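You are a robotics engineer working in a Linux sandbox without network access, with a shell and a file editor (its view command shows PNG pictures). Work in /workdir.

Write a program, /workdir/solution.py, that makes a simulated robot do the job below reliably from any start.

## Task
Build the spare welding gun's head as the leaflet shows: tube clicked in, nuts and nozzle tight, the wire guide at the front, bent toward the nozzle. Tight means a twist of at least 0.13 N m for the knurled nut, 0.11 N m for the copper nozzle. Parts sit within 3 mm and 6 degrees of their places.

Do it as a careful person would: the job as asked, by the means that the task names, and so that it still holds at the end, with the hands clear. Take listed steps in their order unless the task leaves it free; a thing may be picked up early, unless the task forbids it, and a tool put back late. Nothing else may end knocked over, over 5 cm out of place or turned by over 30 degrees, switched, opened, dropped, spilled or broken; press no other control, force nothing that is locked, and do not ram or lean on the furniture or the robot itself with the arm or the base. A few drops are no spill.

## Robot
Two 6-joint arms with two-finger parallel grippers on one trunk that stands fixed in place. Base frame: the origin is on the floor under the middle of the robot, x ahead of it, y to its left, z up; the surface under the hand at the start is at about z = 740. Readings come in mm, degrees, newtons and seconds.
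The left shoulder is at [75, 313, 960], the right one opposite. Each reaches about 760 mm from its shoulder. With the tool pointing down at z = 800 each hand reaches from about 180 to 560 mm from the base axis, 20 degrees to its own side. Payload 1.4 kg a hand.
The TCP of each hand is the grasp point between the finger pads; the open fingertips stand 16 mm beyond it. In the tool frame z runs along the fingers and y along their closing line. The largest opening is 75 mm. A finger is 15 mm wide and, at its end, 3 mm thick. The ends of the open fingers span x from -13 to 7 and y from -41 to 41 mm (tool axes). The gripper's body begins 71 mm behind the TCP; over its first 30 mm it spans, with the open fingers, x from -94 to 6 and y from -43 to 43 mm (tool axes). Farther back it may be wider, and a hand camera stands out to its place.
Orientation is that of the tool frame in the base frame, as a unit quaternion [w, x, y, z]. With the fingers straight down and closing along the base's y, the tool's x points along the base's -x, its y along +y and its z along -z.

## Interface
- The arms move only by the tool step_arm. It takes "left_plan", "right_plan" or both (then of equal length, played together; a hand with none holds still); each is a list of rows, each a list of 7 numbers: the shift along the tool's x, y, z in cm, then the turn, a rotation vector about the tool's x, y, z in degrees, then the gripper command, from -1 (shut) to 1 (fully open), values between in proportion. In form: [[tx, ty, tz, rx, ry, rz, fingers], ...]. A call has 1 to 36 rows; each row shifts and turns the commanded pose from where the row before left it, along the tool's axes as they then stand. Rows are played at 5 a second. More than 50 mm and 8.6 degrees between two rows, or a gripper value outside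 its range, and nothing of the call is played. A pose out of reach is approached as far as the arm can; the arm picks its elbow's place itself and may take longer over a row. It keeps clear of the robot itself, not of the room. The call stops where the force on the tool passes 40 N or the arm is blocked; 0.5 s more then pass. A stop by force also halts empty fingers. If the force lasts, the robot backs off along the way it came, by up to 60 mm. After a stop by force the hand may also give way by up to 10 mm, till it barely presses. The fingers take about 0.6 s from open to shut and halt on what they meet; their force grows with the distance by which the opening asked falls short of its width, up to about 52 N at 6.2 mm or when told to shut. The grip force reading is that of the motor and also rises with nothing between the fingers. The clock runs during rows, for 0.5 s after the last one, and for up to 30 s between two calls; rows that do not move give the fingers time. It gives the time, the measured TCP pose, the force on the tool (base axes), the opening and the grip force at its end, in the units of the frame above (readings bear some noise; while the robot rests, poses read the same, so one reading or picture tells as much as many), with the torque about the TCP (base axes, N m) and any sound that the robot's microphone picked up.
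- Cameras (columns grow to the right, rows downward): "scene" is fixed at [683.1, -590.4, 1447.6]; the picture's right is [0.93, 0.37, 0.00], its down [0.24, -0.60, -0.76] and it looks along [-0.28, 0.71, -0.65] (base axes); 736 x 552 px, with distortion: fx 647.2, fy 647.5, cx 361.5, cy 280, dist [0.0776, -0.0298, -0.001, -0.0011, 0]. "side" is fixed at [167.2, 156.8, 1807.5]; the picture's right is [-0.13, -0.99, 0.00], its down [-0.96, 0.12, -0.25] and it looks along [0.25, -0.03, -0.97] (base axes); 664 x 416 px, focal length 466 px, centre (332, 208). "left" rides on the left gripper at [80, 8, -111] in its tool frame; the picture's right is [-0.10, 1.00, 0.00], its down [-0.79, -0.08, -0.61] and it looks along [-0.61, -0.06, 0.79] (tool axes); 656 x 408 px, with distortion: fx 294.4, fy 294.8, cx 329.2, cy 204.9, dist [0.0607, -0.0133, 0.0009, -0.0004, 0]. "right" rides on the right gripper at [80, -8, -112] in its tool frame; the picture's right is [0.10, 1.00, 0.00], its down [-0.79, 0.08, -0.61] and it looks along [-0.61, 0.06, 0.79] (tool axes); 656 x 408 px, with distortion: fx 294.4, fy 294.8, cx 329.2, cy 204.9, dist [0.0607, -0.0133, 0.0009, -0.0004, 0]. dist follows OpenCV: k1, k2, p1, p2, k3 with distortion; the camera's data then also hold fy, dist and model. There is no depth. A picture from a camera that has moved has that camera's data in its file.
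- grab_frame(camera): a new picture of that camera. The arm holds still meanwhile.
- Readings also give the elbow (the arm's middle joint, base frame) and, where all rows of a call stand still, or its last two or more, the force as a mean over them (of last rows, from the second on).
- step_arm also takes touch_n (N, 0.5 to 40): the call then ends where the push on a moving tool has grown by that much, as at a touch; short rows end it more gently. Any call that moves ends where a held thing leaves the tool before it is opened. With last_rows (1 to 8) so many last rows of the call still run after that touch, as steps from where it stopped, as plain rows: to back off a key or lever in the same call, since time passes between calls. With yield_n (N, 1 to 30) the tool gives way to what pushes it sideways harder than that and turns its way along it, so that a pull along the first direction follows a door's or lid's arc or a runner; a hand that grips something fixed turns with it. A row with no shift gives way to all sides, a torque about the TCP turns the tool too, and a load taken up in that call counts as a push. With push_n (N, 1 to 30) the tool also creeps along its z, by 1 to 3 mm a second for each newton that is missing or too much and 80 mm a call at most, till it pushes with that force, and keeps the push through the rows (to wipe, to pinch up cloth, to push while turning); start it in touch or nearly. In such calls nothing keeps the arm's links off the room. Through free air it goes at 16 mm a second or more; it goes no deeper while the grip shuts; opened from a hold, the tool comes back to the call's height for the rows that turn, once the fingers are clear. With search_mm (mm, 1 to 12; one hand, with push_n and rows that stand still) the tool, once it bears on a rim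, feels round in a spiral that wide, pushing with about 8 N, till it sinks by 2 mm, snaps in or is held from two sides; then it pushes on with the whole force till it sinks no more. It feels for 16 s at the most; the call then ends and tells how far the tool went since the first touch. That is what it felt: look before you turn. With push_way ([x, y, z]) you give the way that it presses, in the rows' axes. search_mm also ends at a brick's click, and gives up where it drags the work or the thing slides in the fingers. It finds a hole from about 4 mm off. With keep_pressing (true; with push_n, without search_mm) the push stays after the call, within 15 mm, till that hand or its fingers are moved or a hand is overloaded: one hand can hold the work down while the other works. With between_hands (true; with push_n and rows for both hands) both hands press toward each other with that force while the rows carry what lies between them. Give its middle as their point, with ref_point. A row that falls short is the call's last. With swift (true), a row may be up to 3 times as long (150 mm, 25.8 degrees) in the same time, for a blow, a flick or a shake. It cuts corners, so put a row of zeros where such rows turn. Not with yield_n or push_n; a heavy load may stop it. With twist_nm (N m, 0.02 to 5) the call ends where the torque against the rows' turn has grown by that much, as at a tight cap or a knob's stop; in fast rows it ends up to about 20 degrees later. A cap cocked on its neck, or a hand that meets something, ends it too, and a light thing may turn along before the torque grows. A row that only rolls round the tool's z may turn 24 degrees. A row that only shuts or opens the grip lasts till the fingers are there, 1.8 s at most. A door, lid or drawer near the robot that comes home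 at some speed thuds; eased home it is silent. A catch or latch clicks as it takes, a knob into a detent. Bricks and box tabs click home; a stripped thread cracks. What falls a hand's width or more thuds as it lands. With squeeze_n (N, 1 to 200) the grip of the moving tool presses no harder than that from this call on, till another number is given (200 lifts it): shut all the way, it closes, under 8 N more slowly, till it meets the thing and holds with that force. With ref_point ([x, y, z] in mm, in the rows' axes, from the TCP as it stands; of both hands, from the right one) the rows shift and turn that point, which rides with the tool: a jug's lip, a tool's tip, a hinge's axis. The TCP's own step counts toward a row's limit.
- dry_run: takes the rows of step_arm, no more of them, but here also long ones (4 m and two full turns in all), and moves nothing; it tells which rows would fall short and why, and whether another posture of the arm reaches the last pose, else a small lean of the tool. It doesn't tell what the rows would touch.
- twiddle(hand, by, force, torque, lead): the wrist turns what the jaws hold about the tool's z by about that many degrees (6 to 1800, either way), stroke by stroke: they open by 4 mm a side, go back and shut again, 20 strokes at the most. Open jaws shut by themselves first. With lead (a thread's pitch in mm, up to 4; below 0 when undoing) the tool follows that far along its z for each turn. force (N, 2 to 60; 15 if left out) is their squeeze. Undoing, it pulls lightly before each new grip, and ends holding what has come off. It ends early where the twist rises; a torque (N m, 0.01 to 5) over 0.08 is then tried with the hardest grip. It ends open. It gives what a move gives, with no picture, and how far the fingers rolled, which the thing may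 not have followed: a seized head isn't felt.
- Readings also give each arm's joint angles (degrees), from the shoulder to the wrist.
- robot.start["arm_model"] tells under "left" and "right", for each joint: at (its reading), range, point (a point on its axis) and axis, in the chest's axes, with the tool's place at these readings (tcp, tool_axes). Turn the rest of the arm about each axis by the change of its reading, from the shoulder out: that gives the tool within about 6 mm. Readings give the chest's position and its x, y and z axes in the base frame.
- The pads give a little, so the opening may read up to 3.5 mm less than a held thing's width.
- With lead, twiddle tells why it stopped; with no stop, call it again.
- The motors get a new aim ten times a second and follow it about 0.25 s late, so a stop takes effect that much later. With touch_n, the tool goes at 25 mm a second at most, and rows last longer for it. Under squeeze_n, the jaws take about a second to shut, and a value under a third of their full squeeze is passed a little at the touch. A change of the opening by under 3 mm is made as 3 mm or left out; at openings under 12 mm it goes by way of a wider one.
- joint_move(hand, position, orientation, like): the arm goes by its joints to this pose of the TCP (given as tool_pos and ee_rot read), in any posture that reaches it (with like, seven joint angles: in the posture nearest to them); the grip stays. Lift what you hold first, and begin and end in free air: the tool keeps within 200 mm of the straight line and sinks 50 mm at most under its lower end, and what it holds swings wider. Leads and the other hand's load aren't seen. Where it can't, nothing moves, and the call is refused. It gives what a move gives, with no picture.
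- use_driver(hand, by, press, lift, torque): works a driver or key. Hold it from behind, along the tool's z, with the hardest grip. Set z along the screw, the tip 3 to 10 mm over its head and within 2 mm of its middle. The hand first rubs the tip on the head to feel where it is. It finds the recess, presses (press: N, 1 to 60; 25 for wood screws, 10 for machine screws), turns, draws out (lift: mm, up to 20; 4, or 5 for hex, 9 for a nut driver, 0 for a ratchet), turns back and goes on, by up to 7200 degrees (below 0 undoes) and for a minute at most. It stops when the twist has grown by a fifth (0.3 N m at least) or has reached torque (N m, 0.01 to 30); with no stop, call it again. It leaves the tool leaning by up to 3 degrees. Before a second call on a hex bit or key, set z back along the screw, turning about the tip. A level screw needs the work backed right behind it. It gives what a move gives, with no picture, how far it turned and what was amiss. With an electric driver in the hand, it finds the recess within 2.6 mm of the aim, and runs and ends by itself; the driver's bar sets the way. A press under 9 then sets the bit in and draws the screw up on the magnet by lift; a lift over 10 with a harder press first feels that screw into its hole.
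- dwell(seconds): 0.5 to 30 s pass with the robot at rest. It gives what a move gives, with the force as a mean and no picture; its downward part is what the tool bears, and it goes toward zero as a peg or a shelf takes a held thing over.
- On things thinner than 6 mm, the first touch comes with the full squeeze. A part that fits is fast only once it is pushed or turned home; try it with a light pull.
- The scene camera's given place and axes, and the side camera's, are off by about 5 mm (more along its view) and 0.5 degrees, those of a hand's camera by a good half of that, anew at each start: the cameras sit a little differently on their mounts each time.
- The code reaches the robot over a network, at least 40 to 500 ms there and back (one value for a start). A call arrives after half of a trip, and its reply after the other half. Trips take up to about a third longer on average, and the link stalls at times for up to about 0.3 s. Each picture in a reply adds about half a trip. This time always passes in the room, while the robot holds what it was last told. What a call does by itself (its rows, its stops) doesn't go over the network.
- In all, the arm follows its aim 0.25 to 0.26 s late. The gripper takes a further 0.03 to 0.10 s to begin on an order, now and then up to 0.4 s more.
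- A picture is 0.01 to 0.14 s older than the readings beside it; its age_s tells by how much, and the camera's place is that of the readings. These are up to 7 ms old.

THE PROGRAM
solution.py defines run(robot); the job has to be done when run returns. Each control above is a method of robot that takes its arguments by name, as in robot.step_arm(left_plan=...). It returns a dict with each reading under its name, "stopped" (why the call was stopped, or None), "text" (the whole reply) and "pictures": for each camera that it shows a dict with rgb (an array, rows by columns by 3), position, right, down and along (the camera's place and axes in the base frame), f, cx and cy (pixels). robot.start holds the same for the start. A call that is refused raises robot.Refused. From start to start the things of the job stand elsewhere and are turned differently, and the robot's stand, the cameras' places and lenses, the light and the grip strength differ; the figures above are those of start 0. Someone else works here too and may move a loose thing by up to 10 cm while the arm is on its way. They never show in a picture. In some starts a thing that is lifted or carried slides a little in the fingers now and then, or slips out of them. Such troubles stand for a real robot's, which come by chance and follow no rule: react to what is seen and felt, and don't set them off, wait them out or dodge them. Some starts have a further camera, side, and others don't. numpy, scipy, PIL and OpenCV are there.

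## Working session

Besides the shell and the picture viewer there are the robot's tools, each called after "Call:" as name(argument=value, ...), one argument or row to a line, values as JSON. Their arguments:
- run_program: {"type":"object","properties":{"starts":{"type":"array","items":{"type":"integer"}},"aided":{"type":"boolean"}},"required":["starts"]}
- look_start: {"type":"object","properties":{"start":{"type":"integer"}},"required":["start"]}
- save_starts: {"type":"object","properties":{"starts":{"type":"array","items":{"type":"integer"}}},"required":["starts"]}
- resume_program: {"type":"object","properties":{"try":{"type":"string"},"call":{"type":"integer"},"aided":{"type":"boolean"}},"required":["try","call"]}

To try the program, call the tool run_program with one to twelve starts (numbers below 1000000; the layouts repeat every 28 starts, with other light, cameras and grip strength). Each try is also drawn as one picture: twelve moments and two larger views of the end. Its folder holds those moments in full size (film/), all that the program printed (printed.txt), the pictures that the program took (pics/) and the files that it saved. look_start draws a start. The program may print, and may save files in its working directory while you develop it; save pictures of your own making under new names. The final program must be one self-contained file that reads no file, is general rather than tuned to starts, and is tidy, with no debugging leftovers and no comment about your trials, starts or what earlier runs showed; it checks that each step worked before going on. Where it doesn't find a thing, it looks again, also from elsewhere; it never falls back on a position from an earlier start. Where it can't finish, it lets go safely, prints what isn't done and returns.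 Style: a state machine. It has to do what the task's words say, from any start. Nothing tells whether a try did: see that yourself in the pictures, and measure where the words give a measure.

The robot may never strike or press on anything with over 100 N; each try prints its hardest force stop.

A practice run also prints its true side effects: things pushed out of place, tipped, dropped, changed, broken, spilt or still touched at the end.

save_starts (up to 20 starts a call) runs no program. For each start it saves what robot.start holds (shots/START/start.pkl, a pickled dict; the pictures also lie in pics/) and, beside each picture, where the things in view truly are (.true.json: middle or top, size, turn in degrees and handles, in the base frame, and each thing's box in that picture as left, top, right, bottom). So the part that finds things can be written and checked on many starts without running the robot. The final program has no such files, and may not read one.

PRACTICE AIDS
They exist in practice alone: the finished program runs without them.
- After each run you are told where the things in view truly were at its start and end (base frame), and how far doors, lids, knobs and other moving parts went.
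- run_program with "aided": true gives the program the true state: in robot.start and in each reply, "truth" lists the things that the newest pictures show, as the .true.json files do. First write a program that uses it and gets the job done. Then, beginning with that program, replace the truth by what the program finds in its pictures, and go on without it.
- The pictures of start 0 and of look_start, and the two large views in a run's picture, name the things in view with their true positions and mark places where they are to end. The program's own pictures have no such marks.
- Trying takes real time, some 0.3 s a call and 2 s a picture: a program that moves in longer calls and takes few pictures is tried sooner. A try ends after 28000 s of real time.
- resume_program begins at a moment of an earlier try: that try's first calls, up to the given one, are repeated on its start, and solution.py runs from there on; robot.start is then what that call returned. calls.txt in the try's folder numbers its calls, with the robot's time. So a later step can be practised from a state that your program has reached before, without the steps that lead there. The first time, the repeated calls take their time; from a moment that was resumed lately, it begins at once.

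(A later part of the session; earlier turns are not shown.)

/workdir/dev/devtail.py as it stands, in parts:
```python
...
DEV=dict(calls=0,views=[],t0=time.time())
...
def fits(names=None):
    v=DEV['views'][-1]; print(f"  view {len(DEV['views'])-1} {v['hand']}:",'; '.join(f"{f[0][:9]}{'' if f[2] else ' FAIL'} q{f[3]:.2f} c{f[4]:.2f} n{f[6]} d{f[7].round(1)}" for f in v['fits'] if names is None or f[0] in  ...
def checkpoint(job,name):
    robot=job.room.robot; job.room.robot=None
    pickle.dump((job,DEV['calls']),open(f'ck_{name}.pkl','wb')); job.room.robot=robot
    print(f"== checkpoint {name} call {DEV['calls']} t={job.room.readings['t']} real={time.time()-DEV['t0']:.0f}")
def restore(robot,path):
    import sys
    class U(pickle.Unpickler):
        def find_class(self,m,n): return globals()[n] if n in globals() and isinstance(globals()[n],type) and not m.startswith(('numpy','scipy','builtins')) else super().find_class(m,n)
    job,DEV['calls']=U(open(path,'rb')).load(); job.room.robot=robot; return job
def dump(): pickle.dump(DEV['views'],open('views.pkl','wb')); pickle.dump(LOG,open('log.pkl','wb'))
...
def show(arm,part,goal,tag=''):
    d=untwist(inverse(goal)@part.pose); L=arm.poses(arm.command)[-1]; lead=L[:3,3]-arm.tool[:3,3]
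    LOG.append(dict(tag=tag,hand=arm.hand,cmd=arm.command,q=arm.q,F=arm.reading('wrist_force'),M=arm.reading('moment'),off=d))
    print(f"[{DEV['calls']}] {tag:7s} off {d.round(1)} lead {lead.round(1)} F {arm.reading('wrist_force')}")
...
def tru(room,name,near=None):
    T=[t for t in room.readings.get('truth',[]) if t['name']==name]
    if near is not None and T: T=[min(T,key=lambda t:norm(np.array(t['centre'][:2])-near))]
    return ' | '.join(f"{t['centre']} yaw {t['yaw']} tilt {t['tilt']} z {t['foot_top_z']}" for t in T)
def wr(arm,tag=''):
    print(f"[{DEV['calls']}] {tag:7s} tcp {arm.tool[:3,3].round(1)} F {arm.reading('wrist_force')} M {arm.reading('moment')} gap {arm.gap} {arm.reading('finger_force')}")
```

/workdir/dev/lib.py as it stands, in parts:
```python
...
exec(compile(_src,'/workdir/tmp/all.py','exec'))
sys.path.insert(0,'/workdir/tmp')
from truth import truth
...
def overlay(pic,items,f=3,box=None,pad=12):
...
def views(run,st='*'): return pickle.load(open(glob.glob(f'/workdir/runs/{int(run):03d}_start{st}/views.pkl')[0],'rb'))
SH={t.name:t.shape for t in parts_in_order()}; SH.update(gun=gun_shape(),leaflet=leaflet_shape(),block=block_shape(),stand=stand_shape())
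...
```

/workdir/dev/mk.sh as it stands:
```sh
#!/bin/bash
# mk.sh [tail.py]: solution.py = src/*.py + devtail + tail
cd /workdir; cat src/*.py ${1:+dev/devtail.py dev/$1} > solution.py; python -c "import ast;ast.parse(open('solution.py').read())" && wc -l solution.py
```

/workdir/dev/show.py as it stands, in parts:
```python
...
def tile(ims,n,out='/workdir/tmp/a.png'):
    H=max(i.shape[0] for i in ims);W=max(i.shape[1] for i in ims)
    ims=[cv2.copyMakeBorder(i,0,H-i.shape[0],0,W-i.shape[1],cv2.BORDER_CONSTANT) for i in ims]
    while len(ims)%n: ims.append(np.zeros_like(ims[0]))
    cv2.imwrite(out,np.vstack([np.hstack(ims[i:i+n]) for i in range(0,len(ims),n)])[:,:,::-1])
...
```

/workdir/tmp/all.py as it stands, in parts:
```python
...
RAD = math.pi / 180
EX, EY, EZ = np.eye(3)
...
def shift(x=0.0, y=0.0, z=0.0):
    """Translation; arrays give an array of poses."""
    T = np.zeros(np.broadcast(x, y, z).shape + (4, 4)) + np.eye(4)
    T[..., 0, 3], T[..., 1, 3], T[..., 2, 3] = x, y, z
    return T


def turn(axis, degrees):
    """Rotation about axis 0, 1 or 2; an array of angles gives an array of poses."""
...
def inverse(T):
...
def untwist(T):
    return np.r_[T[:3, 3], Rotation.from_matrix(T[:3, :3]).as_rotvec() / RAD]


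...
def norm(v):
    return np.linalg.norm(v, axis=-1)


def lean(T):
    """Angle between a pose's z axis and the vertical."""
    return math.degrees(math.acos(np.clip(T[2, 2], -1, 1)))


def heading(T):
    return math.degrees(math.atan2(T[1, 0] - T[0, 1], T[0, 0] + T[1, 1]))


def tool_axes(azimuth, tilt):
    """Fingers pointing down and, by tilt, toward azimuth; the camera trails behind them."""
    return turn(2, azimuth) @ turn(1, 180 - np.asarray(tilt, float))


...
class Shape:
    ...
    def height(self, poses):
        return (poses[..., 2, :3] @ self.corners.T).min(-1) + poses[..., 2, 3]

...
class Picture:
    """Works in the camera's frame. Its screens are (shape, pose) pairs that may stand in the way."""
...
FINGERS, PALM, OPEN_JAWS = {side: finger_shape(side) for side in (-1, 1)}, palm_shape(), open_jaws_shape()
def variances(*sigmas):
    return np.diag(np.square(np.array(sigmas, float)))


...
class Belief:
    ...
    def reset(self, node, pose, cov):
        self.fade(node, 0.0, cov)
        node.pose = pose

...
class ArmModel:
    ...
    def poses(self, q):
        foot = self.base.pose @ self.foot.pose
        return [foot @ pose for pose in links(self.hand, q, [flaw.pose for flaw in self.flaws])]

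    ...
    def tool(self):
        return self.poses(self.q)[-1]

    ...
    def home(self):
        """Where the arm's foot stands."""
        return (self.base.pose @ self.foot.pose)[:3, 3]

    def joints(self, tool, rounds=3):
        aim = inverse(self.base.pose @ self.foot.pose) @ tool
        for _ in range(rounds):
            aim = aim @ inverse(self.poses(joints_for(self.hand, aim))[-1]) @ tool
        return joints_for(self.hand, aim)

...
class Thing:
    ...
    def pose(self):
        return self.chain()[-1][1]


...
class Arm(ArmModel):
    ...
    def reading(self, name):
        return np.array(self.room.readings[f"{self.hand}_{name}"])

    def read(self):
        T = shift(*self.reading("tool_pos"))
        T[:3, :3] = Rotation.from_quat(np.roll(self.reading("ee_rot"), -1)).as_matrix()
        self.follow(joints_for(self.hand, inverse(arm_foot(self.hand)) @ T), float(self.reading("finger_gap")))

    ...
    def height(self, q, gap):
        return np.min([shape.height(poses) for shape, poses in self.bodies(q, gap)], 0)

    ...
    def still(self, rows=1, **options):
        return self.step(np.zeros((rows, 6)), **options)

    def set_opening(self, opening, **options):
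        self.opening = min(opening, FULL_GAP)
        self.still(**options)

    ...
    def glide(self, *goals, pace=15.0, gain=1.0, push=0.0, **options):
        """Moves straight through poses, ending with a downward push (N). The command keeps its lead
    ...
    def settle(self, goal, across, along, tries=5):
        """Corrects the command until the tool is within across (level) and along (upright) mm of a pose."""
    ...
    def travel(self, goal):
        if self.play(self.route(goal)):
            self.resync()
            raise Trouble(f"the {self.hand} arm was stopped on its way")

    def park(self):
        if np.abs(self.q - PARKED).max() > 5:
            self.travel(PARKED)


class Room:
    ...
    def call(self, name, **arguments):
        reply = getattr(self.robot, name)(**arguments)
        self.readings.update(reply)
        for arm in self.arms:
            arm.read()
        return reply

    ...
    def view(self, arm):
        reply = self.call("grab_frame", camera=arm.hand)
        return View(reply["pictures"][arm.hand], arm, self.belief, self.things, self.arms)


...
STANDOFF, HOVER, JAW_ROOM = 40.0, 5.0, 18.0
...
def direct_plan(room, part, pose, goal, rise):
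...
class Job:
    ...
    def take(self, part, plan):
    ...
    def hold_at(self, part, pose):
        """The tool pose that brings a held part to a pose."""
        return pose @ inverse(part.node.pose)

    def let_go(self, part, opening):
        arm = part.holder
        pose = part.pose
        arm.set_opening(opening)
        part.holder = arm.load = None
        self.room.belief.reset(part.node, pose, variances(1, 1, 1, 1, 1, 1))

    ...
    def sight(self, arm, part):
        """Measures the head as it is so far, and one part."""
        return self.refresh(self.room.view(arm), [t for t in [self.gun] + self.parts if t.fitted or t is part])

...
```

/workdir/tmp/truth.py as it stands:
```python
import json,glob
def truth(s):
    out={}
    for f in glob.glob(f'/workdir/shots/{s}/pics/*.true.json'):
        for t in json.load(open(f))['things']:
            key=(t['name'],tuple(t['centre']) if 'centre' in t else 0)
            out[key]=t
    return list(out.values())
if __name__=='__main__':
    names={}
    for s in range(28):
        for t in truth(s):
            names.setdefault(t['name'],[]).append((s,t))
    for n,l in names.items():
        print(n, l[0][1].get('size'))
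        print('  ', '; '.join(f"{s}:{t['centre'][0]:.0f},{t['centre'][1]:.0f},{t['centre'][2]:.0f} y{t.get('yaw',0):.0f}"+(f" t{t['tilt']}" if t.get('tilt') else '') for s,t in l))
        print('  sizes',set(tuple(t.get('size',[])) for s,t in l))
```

```bash
cd /workdir; cat > dev/n3.py <<'E'
def run(robot):
    job=restore(robot,'/workdir/runs/023_start0/ck_n1.pkl'); room=job.room
    try:
        part=job.parts[5]; arm=part.holder; c=part.place[:3,3]*[1,1,0]
        def look(tag,pic=True):
            if pic: job.sight(arm,part)
            wr(arm,tag)
            if pic: print('          ',tru(room,part.name,(498,94)),'est',part.pose[:3,3].round(1))
        arm.glide(job.hold_at(part,shift(z=4)@part.place),gain=.5,push=3); look('centre')
        arm.glide(arm.poses(arm.aim)[-1],gain=0,push=0)
        job.let_go(part,36); arm.glide(arm.tool@shift(z=-STANDOFF))
        tilt=25
        G=tool_axes(0,tilt)@shift(z=-16); G=shift(x=5*math.sin(tilt*RAD),z=13-FINGERS[1].height(G))@G
        at=lambda a,z=2: shift(z=z)@part.place@turn(2,a)@G
        arm.opening=30
        arm.travel(arm.joints(shift(z=25)@at(90))); look('above'); fits()
        arm.glide(shift(z=12)@at(90)); arm.settle(shift(z=12)@at(90),1,2); arm.glide(at(90)); arm.settle(at(90),1,1); look('at')
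        checkpoint(job,'n2')
        for k in range(5):
            arm.set_opening(0,squeeze_n=15); 
            if k<2: look('shut',False)
            arm.glide(*[at(a) for a in range(80,-1,-10)],gain=0); look('turn')
            arm.set_opening(30)
            arm.glide(*[at(a) for a in range(10,91,10)],gain=0); look('back',k<2)
        checkpoint(job,'n3')
    finally: dump()
E
dev/mk.sh n3.py
```

```text
1508 solution.py
```

Call:
resume_program(
  try="023_start0",
  call=195,
  aided=true,
)

```text
start 0: the program ran to its end; ended at 382 s after 40 calls; force stops 0; side effects: none; picture: runs/025_start0/film.png
truly, at the start (base frame, mm): collimator lens middle [354.0, 302.0, 746.0], turned 110.0 degrees; focus lens middle [538.0, 261.0, 746.0], turned 149.0 degrees; seal frame middle [503.0, 400.0, 744.0], turned 180.0 degrees; cover glass middle [614.0, 359.0, 746.0], turned 39.0 degrees; front plate middle [368.0, 173.0, 752.0], turned -41.0 degrees; guide arm middle [563.0, 161.0, 746.0], turned 60.0 degrees; wire guide middle [561.0, -182.0, 800.0], turned -90.0 degrees; knurled nut middle [448.0, 187.0, 750.0], turned -75.0 degrees; knurled nut middle [378.0, 87.0, 750.0], turned 177.0 degrees; scale tube middle [483.0, -182.0, 783.0], turned -90.0 degrees; copper nozzle middle [397.0, -244.0, 749.0], turned 171.0 degrees; blue work t-shirt middle [496.0, -558.0, 777.0], its own corners (two of the hem, then the upper outer ends) [[398.0, -598.0, 742.0], [491.0, -525.0, 743.0], [405.0, -445.0, 741.0], [448.0, -615.0, 741.0]], the middle of its top edge [603.0, -456.0, 742.0], 14% lying open
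truly, at the end (base frame, mm): collimator lens middle [498.0, 68.0, 828.0], turned 90.0 degrees; focus lens middle [498.0, 68.0, 840.0], turned 90.0 degrees; seal frame middle [498.0, 68.0, 850.0], turned 90.0 degrees; cover glass middle [498.0, 68.0, 861.0], turned -90.0 degrees; front plate middle [498.0, 68.0, 879.0], turned -90.0 degrees; guide arm middle [563.0, 161.0, 746.0], turned 60.0 degrees; wire guide middle [561.0, -182.0, 800.0], turned -90.0 degrees; knurled nut middle [448.0, 187.0, 750.0], turned -75.0 degrees; knurled nut middle [498.0, 94.0, 893.0], turned 106.0 degrees; scale tube middle [483.0, -182.0, 783.0], turned -90.0 degrees; copper nozzle middle [397.0, -244.0, 749.0], turned 171.0 degrees; gun leaflet middle [785.0, 16.0, 873.0], turned -83.0 degrees; blue work t-shirt middle [496.0, -558.0, 777.0], its own corners (two of the hem, then the upper outer ends) [[398.0, -598.0, 742.0], [491.0, -525.0, 743.0], [405.0, -445.0, 741.0], [448.0, -615.0, 741.0]], the middle of its top edge [603.0, -456.0, 742.0], 14% lying open
 -176.0 tilt 0 z [883.0, 904.0] est [-29.    4.2 140.2]
[202] above   tcp [-22.4  -8.1 200.4] F [ 3.9 -2.5  1.4] M [0.07 0.05 0.01] gap 29.8 0.1
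           [498.0, 94.0, 894.0] yaw -176.0 tilt 0 z [883.0, 904.0] est [-26.3   1.4 141.1]
  view 1 left: gun q0.85 c0.90 n55 d[-2.   1.6  0.1]; focus len q0.88 c0.92 n25 d[0.5 0.3 0. ]; seal fram q0.88 c0.59 n32 d[0.1 0.1 0. ]; cover gla q0.88 c0.78 n42 d[ 0.1  0.1 -0.3]; front pla q0.82 c0.95 n152 d[-0.2 -0.2 -0.1]; knurled n q0.67 c0.89 n81 d[ 3.6 -3.3 -0.9]
[208] at      tcp [-26.2  -4.3 170.2] F [-2.   0.8 -1.3] M [ 0.01 -0.03 -0.02] gap 29.8 0.0
           [498.0, 94.0, 894.0] yaw -176.0 tilt 0 z [883.0, 904.0] est [-26.2   0.9 141.6]
== checkpoint n2 call 208 t=331.7 real=49
[209] shut    tcp [-26.1  -3.8 169.1] F [-1.3  0.7 -0.2] M [-0.01 -0.04  0.  ] gap 18.9 14.2
[211] turn    tcp [-30.3   0.1 169.5] F [-3.2  0.   1. ] M [ 0.03 -0.08  0.06] gap 18.9 14.0
           [498.0, 94.0, 893.0] yaw 96.0 tilt 0 z [883.0, 904.0] est [-26.3   0.2 142.1]
[214] back    tcp [-28.3  -4.6 172.6] F [-6.1  4.5 -1.9] M [-0.07 -0.04 -0.07] gap 29.8 0.0
           [498.0, 94.0, 893.0] yaw 96.0 tilt 0 z [883.0, 904.0] est [-26.2   0.2 142.1]
[215] shut    tcp [-27.1  -4.8 172.3] F [-0.6  0.6  0.2] M [-0.04 -0.02  0.  ] gap 18.9 13.6
[217] turn    tcp [-31.5   0.  171.8] F [-2.9 -0.2 -1. ] M [0.   0.   0.03] gap 18.9 12.8
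           [498.0, 94.0, 893.0] yaw 10.0 tilt 0 z [883.0, 904.0] est [-26.2   0.2 142.1]
[220] back    tcp [-28.7  -4.9 172.4] F [-2.7  1.5 -0.4] M [-0.02 -0.01  0.  ] gap 29.8 0.0
           [498.0, 94.0, 893.0] yaw 10.0 tilt 0 z [883.0, 904.0] est [-26.2   0.2 142.1]
[223] turn    tcp [-30.3   0.  171.9] F [-2.9  0.6 -0.6] M [0.03 0.03 0.1 ] gap 18.6 13.1
           [498.0, 94.0, 893.0] yaw -76.0 tilt 0 z [883.0, 904.0] est [-26.2   0.2 142.1]
[225] back    tcp [-28.5  -5.  172.1] F [-1.6  0.8 -0.4] M [ 0.01  0.   -0.06] gap 29.4 0.0
[228] turn    tcp [-30.9   0.1 171.4] F [-3.6  0.5 -0.7] M [0.02 0.06 0.09] gap 18.6 12.2
           [498.0, 94.0, 893.0] yaw -165.0 tilt 0 z [882.0, 903.0] est [-26.2   0.2 142.1]
[230] back    tcp [-28.6  -4.4 172.7] F [0.  0.4 0.7] M [-0.01 -0.02 -0.06] gap 29.4 0.1
[233] turn    tcp [-31.3   0.1 171.7] F [ 2.2 -1.5  1.6] M [0.   0.05 0.07] gap 18.6 12.6
           [498.0, 94.0, 893.0] yaw 106.0 tilt 0 z [882.0, 903.0] est [-26.2   0.2 142.1]
[235] back    tcp [-28.3  -4.2 171.8] F [-3.2  2.2 -1.5] M [-0.05 -0.01 -0.05] gap 29.4 0.0
== checkpoint n3 call 235 t=381.9 real=113
```

```bash
cd /workdir; cat > dev/n5.py <<'E'
def run(robot):
    job=restore(robot,'/workdir/runs/025_start0/ck_n3.pkl'); room=job.room
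    try:
        part=job.parts[5]; arm=room.arms[0]
        tilt=25
        G=tool_axes(0,tilt)@shift(z=-16); G=shift(x=5*math.sin(tilt*RAD),z=13-FINGERS[1].height(G))@G
        at=lambda a,z=1: shift(z=z)@part.place@turn(2,a)@G
        for k in range(22):
            arm.set_opening(0,squeeze_n=15); m0=arm.reading('moment')[2]
            s=arm.glide(*[at(a) for a in range(80,-1,-10)],gain=0,twist_nm=0.1); m1=arm.reading('moment')[2]; az=heading(arm.tool@turn(1,180+tilt)); z=arm.tool[2,3]
            room.view(arm); print(k,DEV['calls'],m0,m1,round(az),round(z,1),tru(room,part.name,(498,94)))
            if s: checkpoint(job,f'k{k}')
            arm.set_opening(30)
            arm.glide(*[at(a) for a in range(int(az)+5,90,10)],at(90),gain=0)
            if k%4==3: checkpoint(job,f'b{k}')
    finally: dump()
E
dev/mk.sh n5.py
```

```text
1498 solution.py
```

Call:
resume_program(
  try="025_start0",
  call=235,
  aided=true,
)

```text
start 0: the program ran to its end; ended at 584 s after 110 calls; force stops 0; side effects: none; picture: runs/026_start0/film.png
truly, at the start (base frame, mm): collimator lens middle [354.0, 302.0, 746.0], turned 110.0 degrees; focus lens middle [538.0, 261.0, 746.0], turned 149.0 degrees; seal frame middle [503.0, 400.0, 744.0], turned 180.0 degrees; cover glass middle [614.0, 359.0, 746.0], turned 39.0 degrees; front plate middle [368.0, 173.0, 752.0], turned -41.0 degrees; guide arm middle [563.0, 161.0, 746.0], turned 60.0 degrees; wire guide middle [561.0, -182.0, 800.0], turned -90.0 degrees; knurled nut middle [448.0, 187.0, 750.0], turned -75.0 degrees; knurled nut middle [378.0, 87.0, 750.0], turned 177.0 degrees; scale tube middle [483.0, -182.0, 783.0], turned -90.0 degrees; copper nozzle middle [397.0, -244.0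, 749.0], turned 171.0 degrees; blue work t-shirt middle [496.0, -558.0, 777.0], its own corners (two of the hem, then the upper outer ends) [[398.0, -598.0, 742.0], [491.0, -525.0, 743.0], [405.0, -445.0, 741.0], [448.0, -615.0, 741.0]], the middle of its top edge [603.0, -456.0, 742.0], 14% lying open
truly, at the end (base frame, mm): collimator lens middle [498.0, 68.0, 828.0], turned 90.0 degrees; focus lens middle [498.0, 68.0, 840.0], turned 90.0 degrees; seal frame middle [498.0, 68.0, 850.0], turned 90.0 degrees; cover glass middle [498.0, 68.0, 861.0], turned -90.0 degrees; front plate middle [498.0, 68.0, 879.0], turned -90.0 degrees; guide arm middle [563.0, 161.0, 746.0], turned 60.0 degrees; wire guide middle [561.0, -182.0, 800.0], turned -90.0 degrees; knurled nut middle [448.0, 187.0, 750.0], turned -75.0 degrees; knurled nut middle [498.0, 94.0, 889.0], turned 35.0 degrees; scale tube middle [483.0, -182.0, 783.0], turned -90.0 degrees; copper nozzle middle [397.0, -244.0, 749.0], turned 171.0 degrees; gun leaflet middle [785.0, 16.0, 873.0], turned -83.0 degrees; blue work t-shirt middle [496.0, -558.0, 777.0], its own corners (two of the hem, then the upper outer ends) [[398.0, -598.0, 742.0], [491.0, -525.0, 743.0], [405.0, -445.0, 741.0], [448.0, -615.0, 741.0]], the middle of its top edge [603.0, -456.0, 742.0], 14% lying open
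.0]
6 268 -0.02 0.0 0 169.4 [498.0, 94.0, 891.0] yaw -163.0 tilt 0 z [881.0, 902.0]
7 273 -0.05 0.04 0 169.3 [498.0, 94.0, 891.0] yaw 106.0 tilt 0 z [881.0, 902.0]
== checkpoint b7 call 275 t=465.6 real=184
8 278 -0.04 0.0 0 168.8 [498.0, 94.0, 891.0] yaw 17.0 tilt 0 z [880.0, 901.0]
9 283 -0.04 0.06 0 169.3 [498.0, 94.0, 891.0] yaw -74.0 tilt 0 z [880.0, 901.0]
10 288 -0.02 0.04 0 169.5 [498.0, 94.0, 890.0] yaw -164.0 tilt 0 z [880.0, 901.0]
11 293 0.03 0.1 0 168.7 [498.0, 94.0, 890.0] yaw 106.0 tilt 0 z [880.0, 901.0]
== checkpoint b11 call 295 t=506.7 real=235
12 298 -0.02 0.05 0 168.2 [498.0, 94.0, 890.0] yaw 16.0 tilt 0 z [880.0, 901.0]
13 303 -0.02 0.07 0 168.8 [498.0, 94.0, 890.0] yaw -74.0 tilt 0 z [879.0, 900.0]
14 308 0.0 0.07 0 168.7 [498.0, 94.0, 890.0] yaw -164.0 tilt 0 z [879.0, 900.0]
15 313 -0.02 0.06 0 168.6 [498.0, 94.0, 889.0] yaw 107.0 tilt 0 z [879.0, 900.0]
== checkpoint b15 call 315 t=548.3 real=287
   [317] stopped: stopped in row 11 (left hand): the torque grew by the amount asked; the commanded pose is now the measured one
16 318 0.0 -0.04 20 169.8 [498.0, 94.0, 889.0] yaw 38.0 tilt 0 z [879.0, 900.0]
== checkpoint k16 call 318 t=554.5 real=298
   [322] stopped: stopped in row 3 (left hand): the torque grew by the amount asked; the commanded pose is now the measured one
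17 323 -0.05 -0.02 79 170.3 [498.0, 94.0, 889.0] yaw 37.0 tilt 0 z [879.0, 900.0]
== checkpoint k17 call 323 t=561.4 real=305
   [327] stopped: stopped in row 3 (left hand): the torque grew by the amount asked; the commanded pose is now the measured one
18 328 0.01 -0.01 78 171.3 [498.0, 94.0, 889.0] yaw 36.0 tilt 0 z [879.0, 900.0]
== checkpoint k18 call 328 t=566.6 real=313
   [332] stopped: stopped in row 3 (left hand): the torque grew by the amount asked; the commanded pose is now the measured one
19 333 -0.02 -0.08 77 171.7 [498.0, 94.0, 889.0] yaw 36.0 tilt 0 z [879.0, 900.0]
== checkpoint k19 call 333 t=571.9 real=319
== checkpoint b19 call 335 t=574.0 real=321
   [337] stopped: stopped in row 4 (left hand): the torque grew by the amount asked; the commanded pose is now the measured one
20 338 -0.04 -0.04 76 171.9 [498.0, 94.0, 889.0] yaw 35.0 tilt 0 z [879.0, 900.0]
== checkpoint k20 call 338 t=577.2 real=327
   [342] stopped: stopped in row 4 (left hand): the torque grew by the amount asked; the commanded pose is now the measured one
21 343 -0.01 0.0 77 171.2 [498.0, 94.0, 889.0] yaw 35.0 tilt 0 z [879.0, 900.0]
== checkpoint k21 call 343 t=582.5 real=335
```

```bash
cd /workdir; cat > dev/n6.py <<'E'
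def run(robot):
    job=restore(robot,'/workdir/runs/026_start0/ck_k16.pkl'); room=job.room
    try:
        part=job.parts[5]; arm=room.arms[0]; c=part.place[:3,3]*[1,1,0]
        arm.set_opening(0,squeeze_n=200); T=arm.tool; a=0
        for k in range(22):
            a-=2 if k<14 else 4
            s=arm.glide(shift(*c)@turn(2,a)@shift(*-c)@T,gain=0); arm.still(2)
            m=arm.reading('moment'); F=arm.reading('wrist_force'); az=heading(arm.tool@inverse(T))
            room.view(arm); print(a,round(az,1),m,F,arm.gap,arm.reading('finger_force'),tru(room,part.name,(498,94))[21:32])
    finally: dump()
E
dev/mk.sh n6.py
```

```text
1493 solution.py
```

Call:
resume_program(
  try="026_start0",
  call=318,
  aided=true,
)

```text
start 0: the program ran to its end; ended at 599 s after 67 calls; force stops 3, the hardest at 44 N; side effects: gh nut1 is still touched; picture: runs/027_start0/film.png
truly, at the start (base frame, mm): collimator lens middle [354.0, 302.0, 746.0], turned 110.0 degrees; focus lens middle [538.0, 261.0, 746.0], turned 149.0 degrees; seal frame middle [503.0, 400.0, 744.0], turned 180.0 degrees; cover glass middle [614.0, 359.0, 746.0], turned 39.0 degrees; front plate middle [368.0, 173.0, 752.0], turned -41.0 degrees; guide arm middle [563.0, 161.0, 746.0], turned 60.0 degrees; wire guide middle [561.0, -182.0, 800.0], turned -90.0 degrees; knurled nut middle [448.0, 187.0, 750.0], turned -75.0 degrees; knurled nut middle [378.0, 87.0, 750.0], turned 177.0 degrees; scale tube middle [483.0, -182.0, 783.0], turned -90.0 degrees; copper nozzle middle [397.0, -244.0, 749.0], turned 171.0 degrees; blue work t-shirt middle [496.0, -558.0, 777.0], its own corners (two of the hem, then the upper outer ends) [[398.0, -598.0, 742.0], [491.0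, -525.0, 743.0], [405.0, -445.0, 741.0], [448.0, -615.0, 741.0]], the middle of its top edge [603.0, -456.0, 742.0], 14% lying open
truly, at the end (base frame, mm): collimator lens middle [498.0, 68.0, 828.0], turned 90.0 degrees; focus lens middle [498.0, 68.0, 840.0], turned 90.0 degrees; seal frame middle [498.0, 68.0, 850.0], turned 90.0 degrees; cover glass middle [498.0, 68.0, 861.0], turned -90.0 degrees; front plate middle [498.0, 68.0, 879.0], turned -90.0 degrees; guide arm middle [563.0, 161.0, 746.0], turned 60.0 degrees; wire guide middle [561.0, -182.0, 800.0], turned -90.0 degrees; knurled nut middle [498.0, 94.0, 889.0], turned -3.0 degrees; scale tube middle [483.0, -182.0, 783.0], turned -90.0 degrees; copper nozzle middle [397.0, -244.0, 749.0], turned 171.0 degrees; gun leaflet middle [785.0, 16.0, 873.0], turned -83.0 degrees; blue work t-shirt middle [496.0, -558.0, 777.0], its own corners (two of the hem, then the upper outer ends) [[398.0, -598.0, 742.0], [491.0, -525.0, 743.0], [405.0, -445.0, 741.0], [448.0, -615.0, 741.0]], the middle of its top edge [603.0, -456.0, 742.0], 14% lying open
-2 -0.8 [0.06 0.02 0.08] [-2.1  0.6  0.1] 18.2 46.2 yaw 37.0 ti
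-4 -2.5 [0.01 0.06 0.1 ] [-2.4  0.1  0.6] 18.2 46.2 yaw 35.0 ti
-6 -4.5 [0.01 0.11 0.09] [-2.4  0.3  0.3] 18.2 46.4 yaw 33.0 ti
-8 -6.4 [0.03 0.06 0.08] [-2.5  0.6 -1. ] 18.2 46.2 yaw 31.0 ti
-10 -8.7 [ 0.01 -0.02  0.12] [-2.7 -0.1 -0.5] 18.2 46.8 yaw 29.0 ti
-12 -10.6 [0.03 0.04 0.12] [-1.7  0.6  1.4] 18.2 46.0 yaw 27.0 ti
-14 -12.7 [-0.01 -0.07  0.11] [-2.3  0.3  0.6] 18.2 46.3 yaw 25.0 ti
-16 -14.5 [0.04 0.04 0.11] [-3.4 -0.5  0.4] 18.2 46.2 yaw 23.0 ti
-18 -16.8 [0.06 0.08 0.14] [-1.9 -0.1 -0.3] 18.2 47.0 yaw 21.0 ti
-20 -18.3 [0.04 0.06 0.12] [-3.1 -1.   0.9] 18.2 46.5 yaw 20.0 ti
-22 -20.4 [0.04 0.1  0.13] [-2.9 -0.8 -0.8] 18.2 46.1 yaw 18.0 ti
-24 -22.4 [0.09 0.1  0.12] [-2.7  0.6 -0.4] 18.2 46.9 yaw 16.0 ti
-26 -24.3 [0.12 0.2  0.13] [-2.2  0.2  0.7] 18.2 47.1 yaw 14.0 ti
-28 -26.6 [0.06 0.15 0.11] [-2.2 -0.8  0.5] 18.2 46.9 yaw 12.0 ti
-32 -30.4 [0.1  0.06 0.14] [-2.6  0.9  0.4] 18.2 47.0 yaw 9.0 til
-36 -34.0 [0.15 0.15 0.18] [-2.8  0.6  0.2] 18.2 47.0 yaw 6.0 til
-40 -38.2 [-0.08 -0.16  0.24] [-9.   2.  -1.1] 18.2 47.2 yaw 2.0 til
-44 -41.9 [0.03 0.18 0.23] [-2.2 -0.3 -0.5] 18.2 47.6 yaw -1.0 ti
-48 -46.0 [0.01 0.23 0.22] [-2.3 -0.1  0.1] 18.2 47.4 yaw -2.0 ti
   [377] stopped: stopped in row 1 (left hand): the force on the tool passed its limit at 40 N (the readings are from after the stop); the commanded pose is now the measured one
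-52 -45.4 [0.09 0.   0.18] [ 3.3 -0.9  1.4] 18.2 47.5 yaw -2.0 ti
   [380] stopped: stopped in row 2 (left hand): the force on the tool passed its limit at 44 N (the readings are from after the stop); the commanded pose is now the measured one
-56 -45.4 [0.16 0.1  0.22] [ 3.1 -1.4  1.4] 18.2 47.4 yaw -3.0 ti
   [383] stopped: stopped in row 2 (left hand): the force on the tool passed its limit at 40 N (the readings are from after the stop); the commanded pose is now the measured one
-60 -45.1 [-0.04 -0.17  0.15] [ 2.1 -0.3  1.3] 18.2 47.1 yaw -3.0 ti
```

```bash
cd /workdir; cat > dev/n6.py <<'E'
def run(robot):
    job=restore(robot,'/workdir/runs/026_start0/ck_k16.pkl'); room=job.room
    try:
        part=job.parts[5]; arm=room.arms[0]; tilt=25
        G=tool_axes(0,tilt)@shift(z=-16); G=shift(x=5*math.sin(tilt*RAD),z=13-FINGERS[1].height(G))@G
        at=lambda a,z=1: shift(z=z)@part.place@turn(2,a)@G
        a=20
        for rep in range(2):
            arm.set_opening(30,squeeze_n=200); arm.glide(*[at(b) for b in range(a+10,101,10)],gain=0); arm.settle(at(100),1,1)
            arm.set_opening(0); 
            for a in range(92,10,-8):
                s=arm.glide(at(a),gain=0); room.call('dwell',seconds=1)
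                m=arm.reading('moment'); F=arm.reading('wrist_force'); az=heading(arm.tool@turn(1,180+tilt))
                room.view(arm); print(a,round(az,1),m,F,arm.gap,tru(room,part.name,(498,94))[21:32])
    finally: dump()
E
dev/mk.sh n6.py
```

```text
1497 solution.py
```

Call:
resume_program(
  try="026_start0",
  call=318,
  aided=true,
)

```text
start 0: the program ran to its end; ended at 626 s after 74 calls; force stops 0; side effects: gh nut1 is still touched; picture: runs/028_start0/film.png
truly, at the start (base frame, mm): collimator lens middle [354.0, 302.0, 746.0], turned 110.0 degrees; focus lens middle [538.0, 261.0, 746.0], turned 149.0 degrees; seal frame middle [503.0, 400.0, 744.0], turned 180.0 degrees; cover glass middle [614.0, 359.0, 746.0], turned 39.0 degrees; front plate middle [368.0, 173.0, 752.0], turned -41.0 degrees; guide arm middle [563.0, 161.0, 746.0], turned 60.0 degrees; wire guide middle [561.0, -182.0, 800.0], turned -90.0 degrees; knurled nut middle [448.0, 187.0, 750.0], turned -75.0 degrees; knurled nut middle [378.0, 87.0, 750.0], turned 177.0 degrees; scale tube middle [483.0, -182.0, 783.0], turned -90.0 degrees; copper nozzle middle [397.0, -244.0, 749.0], turned 171.0 degrees; blue work t-shirt middle [496.0, -558.0, 777.0], its own corners (two of the hem, then the upper outer ends) [[398.0, -598.0, 742.0], [491.0, -525.0, 743.0], [405.0, -445.0, 741.0], [448.0, -615.0, 741.0]], the middle of its top edge [603.0, -456.0, 742.0], 14% lying open
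truly, at the end (base frame, mm): collimator lens middle [498.0, 68.0, 828.0], turned 90.0 degrees; focus lens middle [498.0, 68.0, 840.0], turned 90.0 degrees; seal frame middle [498.0, 68.0, 850.0], turned 90.0 degrees; cover glass middle [498.0, 68.0, 861.0], turned -90.0 degrees; front plate middle [498.0, 68.0, 879.0], turned -90.0 degrees; guide arm middle [563.0, 161.0, 746.0], turned 60.0 degrees; wire guide middle [561.0, -182.0, 800.0], turned -90.0 degrees; knurled nut middle [498.0, 94.0, 889.0], turned -12.0 degrees; scale tube middle [483.0, -182.0, 783.0], turned -90.0 degrees; copper nozzle middle [397.0, -244.0, 749.0], turned 171.0 degrees; gun leaflet middle [785.0, 16.0, 873.0], turned -83.0 degrees; blue work t-shirt middle [496.0, -558.0, 777.0], its own corners (two of the hem, then the upper outer ends) [[398.0, -598.0, 742.0], [491.0, -525.0, 743.0], [405.0, -445.0, 741.0], [448.0, -615.0, 741.0]], the middle of its top edge [603.0, -456.0, 742.0], 14% lying open
92 93.7 [-0.1  -0.04  0.08] [ 1.7 -1.1  1.2] 18.2 yaw 31.0 ti
84 85.5 [-0.05  0.06  0.11] [ 1.2 -1.3  1.8] 18.6 yaw 23.0 ti
76 77.7 [-0.04  0.08  0.18] [ 2.  -1.2  0.3] 18.6 yaw 16.0 ti
68 69.8 [-0.19 -0.04  0.19] [ 0.3 -0.3  0.7] 18.2 yaw 10.0 ti
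60 61.5 [-0.01 -0.07  0.17] [ 0.8 -0.7  0.9] 18.2 yaw 9.0 til
52 53.7 [-0.01 -0.04  0.12] [-1.8  0.7 -0.1] 17.9 yaw 9.0 til
44 46.1 [-0.08  0.12  0.23] [-2.2  1.3  0.6] 18.2 yaw 3.0 til
36 38.6 [-0.05  0.19  0.24] [-0.9  0.4 -0.3] 18.2 yaw -2.0 ti
28 30.4 [-0.05  0.04  0.25] [-2.8  0.4 -0.2] 18.2 yaw -7.0 ti
20 22.0 [0.07 0.09 0.21] [-3.2  0.9 -0.4] 18.2 yaw -7.0 ti
12 13.3 [0.1  0.03 0.11] [0.6 0.4 1.2] 18.2 yaw -7.0 ti
92 93.8 [-0.1  -0.04  0.21] [-0.8  0.8  0.2] 18.2 yaw -8.0 ti
84 86.1 [-0.13 -0.01  0.25] [ 2.2 -0.8  1.9] 18.2 yaw -9.0 ti
76 77.5 [-0.05 -0.05  0.23] [ 1.6 -1.4  2. ] 18.6 yaw -9.0 ti
68 69.3 [-0.06 -0.14  0.09] [ 2.1 -1.2  1.1] 18.2 yaw -9.0 ti
60 62.0 [-0.19  0.08  0.3 ] [-0.1  0.5  0. ] 18.2 yaw -10.0 t
52 54.2 [-0.14  0.08  0.26] [-0.7  0.   1. ] 18.2 yaw -11.0 t
44 45.6 [-0.17 -0.13  0.18] [-3.6  1.3 -0.2] 18.2 yaw -11.0 t
36 37.0 [0.   0.07 0.08] [-1.8  0.2  1. ] 18.2 yaw -11.0 t
28 30.0 [0.01 0.14 0.22] [-1.8 -0.2  0.1] 18.2 yaw -11.0 t
20 21.9 [0.05 0.23 0.24] [-1.9 -0.3  0.5] 18.2 yaw -12.0 t
12 13.5 [-0.11 -0.05  0.14] [-2.1  1.5  0.8] 18.2 yaw -12.0 t
```

```bash
cd /workdir; cat > dev/t2.py <<'E'
def run(robot):
    job=restore(robot,'/workdir/runs/026_start0/ck_k16.pkl'); room=job.room
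    try:
        part=job.parts[5]; arm=room.arms[0]
        arm.set_opening(36); arm.glide(arm.tool@shift(z=-STANDOFF)); part.fitted=True; room.belief.reset(part.node,part.place,variances(.4,.4,1.5,.6,.6,.6))
        part=job.tube
        plan=direct_plan(room,part,part.pose,part.place,part.rise); arm=plan.arm
        for a in room.arms:
            if a is not arm: a.park()
        print(part.name,arm.hand,plan.width,untwist(plan.grasp),lean(plan.goal@plan.grasp),heading(plan.goal@plan.grasp@turn(1,180)))
        job.take(part,plan); top=shift(z=plan.rise)@plan.goal; arm.set_opening(0,squeeze_n=200)
        arm.travel(arm.joints(job.hold_at(part,shift(z=20)@top)))
        job.plan=plan
        checkpoint(job,'t0')
        mouth=top; gain=.8
        away = mouth[:2, 3] - arm.home[:2]; side = np.array([-away[1], away[0]]) / norm(away)
        at=lambda spot,z: job.hold_at(part, shift(*spot, z) @ mouth); spot=np.zeros(2)
        for _ in range(4):
            arm.glide(at(spot, 10), at(spot + 7 * side, 10), at(spot, 8), at(spot, 4), pace=6, gain=gain)
            job.sight(arm, part); fits(["gun", part.name,'front plate']); print(tru(room,part.name))
            off, gain = part.pose[:3, 3] - mouth[:3, 3] - (*spot, 4), 0.7
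            show(arm, part, mouth, "hover")
            if norm(off[:2]) < 0.9 and abs(off[2]) < 2.5: break
        checkpoint(job,'t1')
        arm.glide(at(spot, -5), pace=2, gain=0.4); show(arm, part, mouth, "land")
        job.sight(arm, part); print(tru(room,part.name))
    finally: dump()
E
dev/mk.sh t2.py
```

```text
1509 solution.py
```

Call:
resume_program(
  try="026_start0",
  call=318,
  aided=true,
)

```text
start 0: the program ran to its end; ended at 586 s after 19 calls; force stops 0; side effects: gh tube is still touched; gh tube does not stay where it was left; picture: runs/029_start0/film.png
truly, at the start (base frame, mm): collimator lens middle [354.0, 302.0, 746.0], turned 110.0 degrees; focus lens middle [538.0, 261.0, 746.0], turned 149.0 degrees; seal frame middle [503.0, 400.0, 744.0], turned 180.0 degrees; cover glass middle [614.0, 359.0, 746.0], turned 39.0 degrees; front plate middle [368.0, 173.0, 752.0], turned -41.0 degrees; guide arm middle [563.0, 161.0, 746.0], turned 60.0 degrees; wire guide middle [561.0, -182.0, 800.0], turned -90.0 degrees; knurled nut middle [448.0, 187.0, 750.0], turned -75.0 degrees; knurled nut middle [378.0, 87.0, 750.0], turned 177.0 degrees; scale tube middle [483.0, -182.0, 783.0], turned -90.0 degrees; copper nozzle middle [397.0, -244.0, 749.0], turned 171.0 degrees; blue work t-shirt middle [496.0, -558.0, 777.0], its own corners (two of the hem, then the upper outer ends) [[398.0, -598.0, 742.0], [491.0, -525.0, 743.0], [405.0, -445.0, 741.0], [448.0, -615.0, 741.0]], the middle of its top edge [603.0, -456.0, 742.0], 14% lying open
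truly, at the end (base frame, mm): collimator lens middle [498.0, 68.0, 828.0], turned 90.0 degrees; focus lens middle [498.0, 68.0, 840.0], turned 90.0 degrees; seal frame middle [498.0, 68.0, 850.0], turned 90.0 degrees; cover glass middle [498.0, 68.0, 861.0], turned -90.0 degrees; front plate middle [498.0, 68.0, 879.0], turned -90.0 degrees; guide arm middle [563.0, 161.0, 746.0], turned 60.0 degrees; wire guide middle [561.0, -182.0, 800.0], turned -90.0 degrees; knurled nut middle [498.0, 94.0, 889.0], turned 38.0 degrees; scale tube middle [498.0, 67.0, 926.0], turned -111.0 degrees; copper nozzle middle [397.0, -244.0, 749.0], turned 171.0 degrees; gun leaflet middle [785.0, 16.0, 873.0], turned -83.0 degrees; blue work t-shirt middle [496.0, -558.0, 777.0], its own corners (two of the hem, then the upper outer ends) [[398.0, -598.0, 742.0], [491.0, -525.0, 743.0], [405.0, -445.0, 741.0], [448.0, -615.0, 741.0]], the middle of its top edge [603.0, -456.0, 742.0], 14% lying open
scale tube left 15 [ -0.71  -0.71  48.27 -46.7  112.74  26.96] 119.99999999999999 29.999999999999996
== checkpoint t0 call 331 t=579.1 real=25
  view 1 left: front pla q0.84 c0.82 n81 d[ 1.3 -1.5  0. ]; scale tub q0.75 c0.58 n82 d[3.  1.  0.7]
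[500.0, 72.0, 931.0] yaw -111.0 tilt 1 z [895.0, 967.0]
[333] hover   off [-1.1  3.6  3.9  3.2 -4.1  0.4] lead [ 2.5 -0.4  0.9] F [0.5 1.  0.2]
  view 2 left: front pla q0.85 c0.81 n69 d[ 0.5 -0.4  0. ]; scale tub q0.77 c0.59 n87 d[-0.  0. -0.]
[497.0, 69.0, 932.0] yaw -111.0 tilt 4 z [895.0, 968.0]
[335] hover   off [-0.6 -0.7  4.3  0.3 -0.5  0. ] lead [2.6 0.5 0.2] F [-0.7  1.   1.2]
== checkpoint t1 call 335 t=583.5 real=32
[336] land    off [ 1.   1.1 -1.3  0.6 -0.4 -0. ] lead [ 1.6 -0.2 -3.3] F [-1.6  1.   0.3]
[498.0, 67.0, 926.0] yaw -111.0 tilt 4 z [890.0, 962.0]
```

```bash
cd /workdir; cat > tmp/v.py <<'E'
exec(open('/workdir/dev/lib.py').read())
V=views(29)
print(len(V))
ims=[]
for i in (0,1,2):
    v=V[i]; p=Picture(v['data'])
    ims.append(overlay(p,[(SH[f[0]],f[1]) for f in v['fits'] if f[0] in ('scale tube',)],450,pad=40))
    ims.append(overlay(p,[(SH[f[0]],f[1]) for f in v['fits'] if f[0] in ('scale tube',)],.66,box=(0,0,656,408)))
tile([ims[k] for k in (0,2,4,1,3,5)],3)
E
python tmp/v.py
```

```text
Traceback (most recent call last):
  File "/workdir/tmp/v.py", line 1, in <module>
    exec(open('/workdir/dev/lib.py').read())
    ~~~~^^^^^^^^^^^^^^^^^^^^^^^^^^^^^^^^^^^^
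  File "<string>", line 7, in <module>
ModuleNotFoundError: No module named 'show'
```

```bash
cd /workdir; sed -i "s#sys.path.insert(0,'/workdir/tmp')#sys.path[:0]=['/workdir/tmp','/workdir/dev']#" dev/lib.py; python tmp/v.py
```

```text
4
```

View /workdir/tmp/a.png

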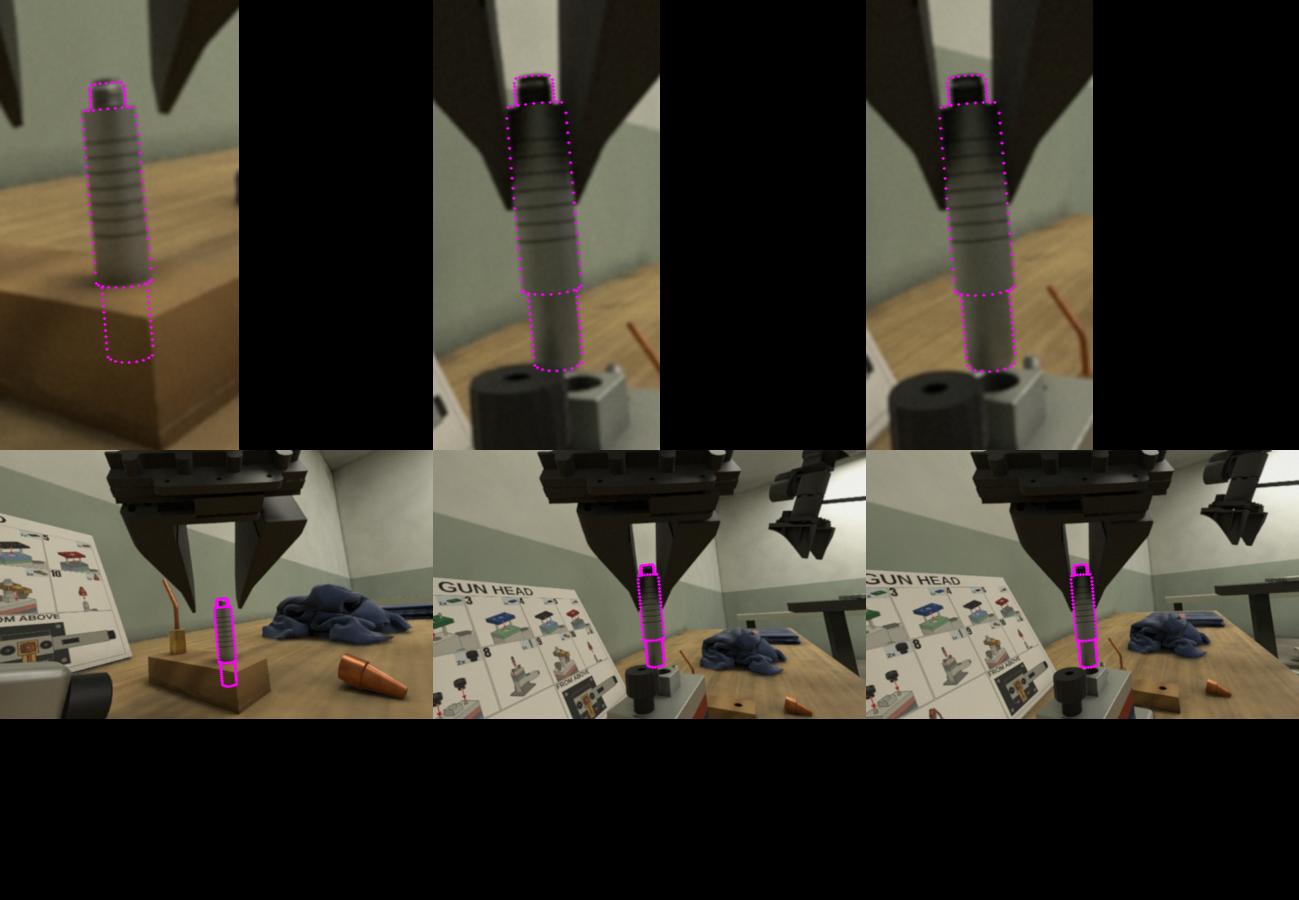

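```bash
cd /workdir; grep -l search_mm runs/*/solution.py dev/*.py; grep -n "search_mm\|push_n" dev/*.py | head; for r in $(grep -l search_mm runs/*/solution.py); do tail -25 $(dirname $r)/printed.txt | cut -c1-260; done
```

```text
runs/011_start0/solution.py
[195] down     off [ 1.7  1.5  3.7  1.4 -0.9 -0. ] lead [ -8.6 -17.4 -43.1] F [ 0.5  1.3 12.3] gap 39.4
t: 288.4
left_tool_pos: [502.2, 72.3, 917.0]
left_ee_rot: [0.225, 0.704, 0.649, -0.18]
left_wrist_force: [0.3, -1.3, 5.1]
left_mean force: [-0.72, 0.45, 6.79]
left_moment: [0.06, -0.07, 0.06]
left_finger_gap: 39.4
left_finger_force: 30.1
left_joint angles: [21.8, 40.7, 0.0, 65.2, 58.0, 60.1, -68.5]

[196] search   off [-1.1 -0.2  4.9  0.5 -0.8 -1.6] lead [ -5.8 -16.4 -44.3] F [ 0.3 -1.3  5.1] gap 39.4
[198] glide    off [ 1.3  1.1 26.   1.1 -1.4  0.1] lead [ -1.5  -0.7 -23.5] F [-0.3  1.   7.9] gap 39.4
[199] down     off [ 2.   1.3 25.7  1.3 -1.4  0.1] lead [ -2.2  -0.9 -25.2] F [-0.1  2.5 12.7] gap 39.4
[200] down     off [ 2.8  8.8 26.4  3.  -1.6  0.2] lead [ -2.9  -7.9 -27.8] F [2.5 0.1 7.6] gap 39.4
   [201] !! heard: thud
[201] down     off [ 2.9 21.  13.3  5.3 -1.1  0.4] lead [ -3.2 -19.6 -16.8] F [ 2.4 -0.1  0.8] gap 39.4
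[202] down     off [ 2.4 21.2  3.4  4.8 -0.9  0.2] lead [ -2.8 -20.   -8.9] F [ 3.2 -0.2  1.2] gap 39.4
[203] down     off [ 2.3 21.5  1.6  4.9 -0.8  0.2] lead [ -2.7 -20.3  -9.2] F [ 3.5 -0.3  0.1] gap 39.4
  view 23 left: seal fram q0.69 c0.96 n44 d[ 0.7 -1.   0.8]; cover gla FAIL q0.39 c0.00 n77 d[0. 0. 0.]; front pla FAIL q0.71 c0.44 n73 d[0. 0. 0.]; knurled n FAIL q0.82 c0.27 n61 d[0. 0. 0.]
[204] seen     off [ 1.7 22.2  0.9  5.  -0.9  0.2] lead [ -2.8 -20.4  -9.2] F [ 3.5 -0.3  0.1] gap 39.4
[205] open     off [ 1.7 22.2  0.9  5.  -0.9  0.2] lead [ 1.7 -5.8 -3.5] F [-0.3  0.2 -0.3] gap 53.4
  view 24 left: seal fram q0.79 c0.97 n56 d[-1.1  1.7 -0.1]; cover gla FAIL q0.30 c0.00 n125 d[0. 0. 0.]; knurled n FAIL q0.87 c0.19 n44 d[0. 0. 0.]; copper no q0.60 c0.81 n47 d[0.2 0.6 0.2]
[207] left     off [ 1.7 22.2  0.9  5.  -0.9  0.2] lead [-1.3  1.2  5.4] F [-0.2  0.1 -1.3] gap 53.4
== checkpoint front call 207 t=297.9 real=487
```

```bash
cd /workdir; cat > dev/t3.py <<'E'
def run(robot):
    job=restore(robot,'/workdir/runs/029_start0/ck_t1.pkl'); room=job.room
    try:
        part=job.tube; arm=part.holder; plan=job.plan; mouth=shift(z=plan.rise)@plan.goal
        at=lambda spot,z: job.hold_at(part, shift(*spot, z) @ mouth)
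        arm.glide(at((0,0), -2), pace=2, gain=0.4); show(arm, part, mouth, "land")
        way=(arm.tool[:3,:3].T@-EZ).tolist()
        arm.still(3,push_n=25,search_mm=5,push_way=way); print(room.readings['text'][:700]); show(arm, part, mouth, "search")
        job.sight(arm, part); print(tru(room,part.name)); show(arm, part, mouth, "seen")
        arm.still(3); show(arm, part, mouth, "still")
    finally: dump()
E
dev/mk.sh t3.py
```

```text
1493 solution.py
```

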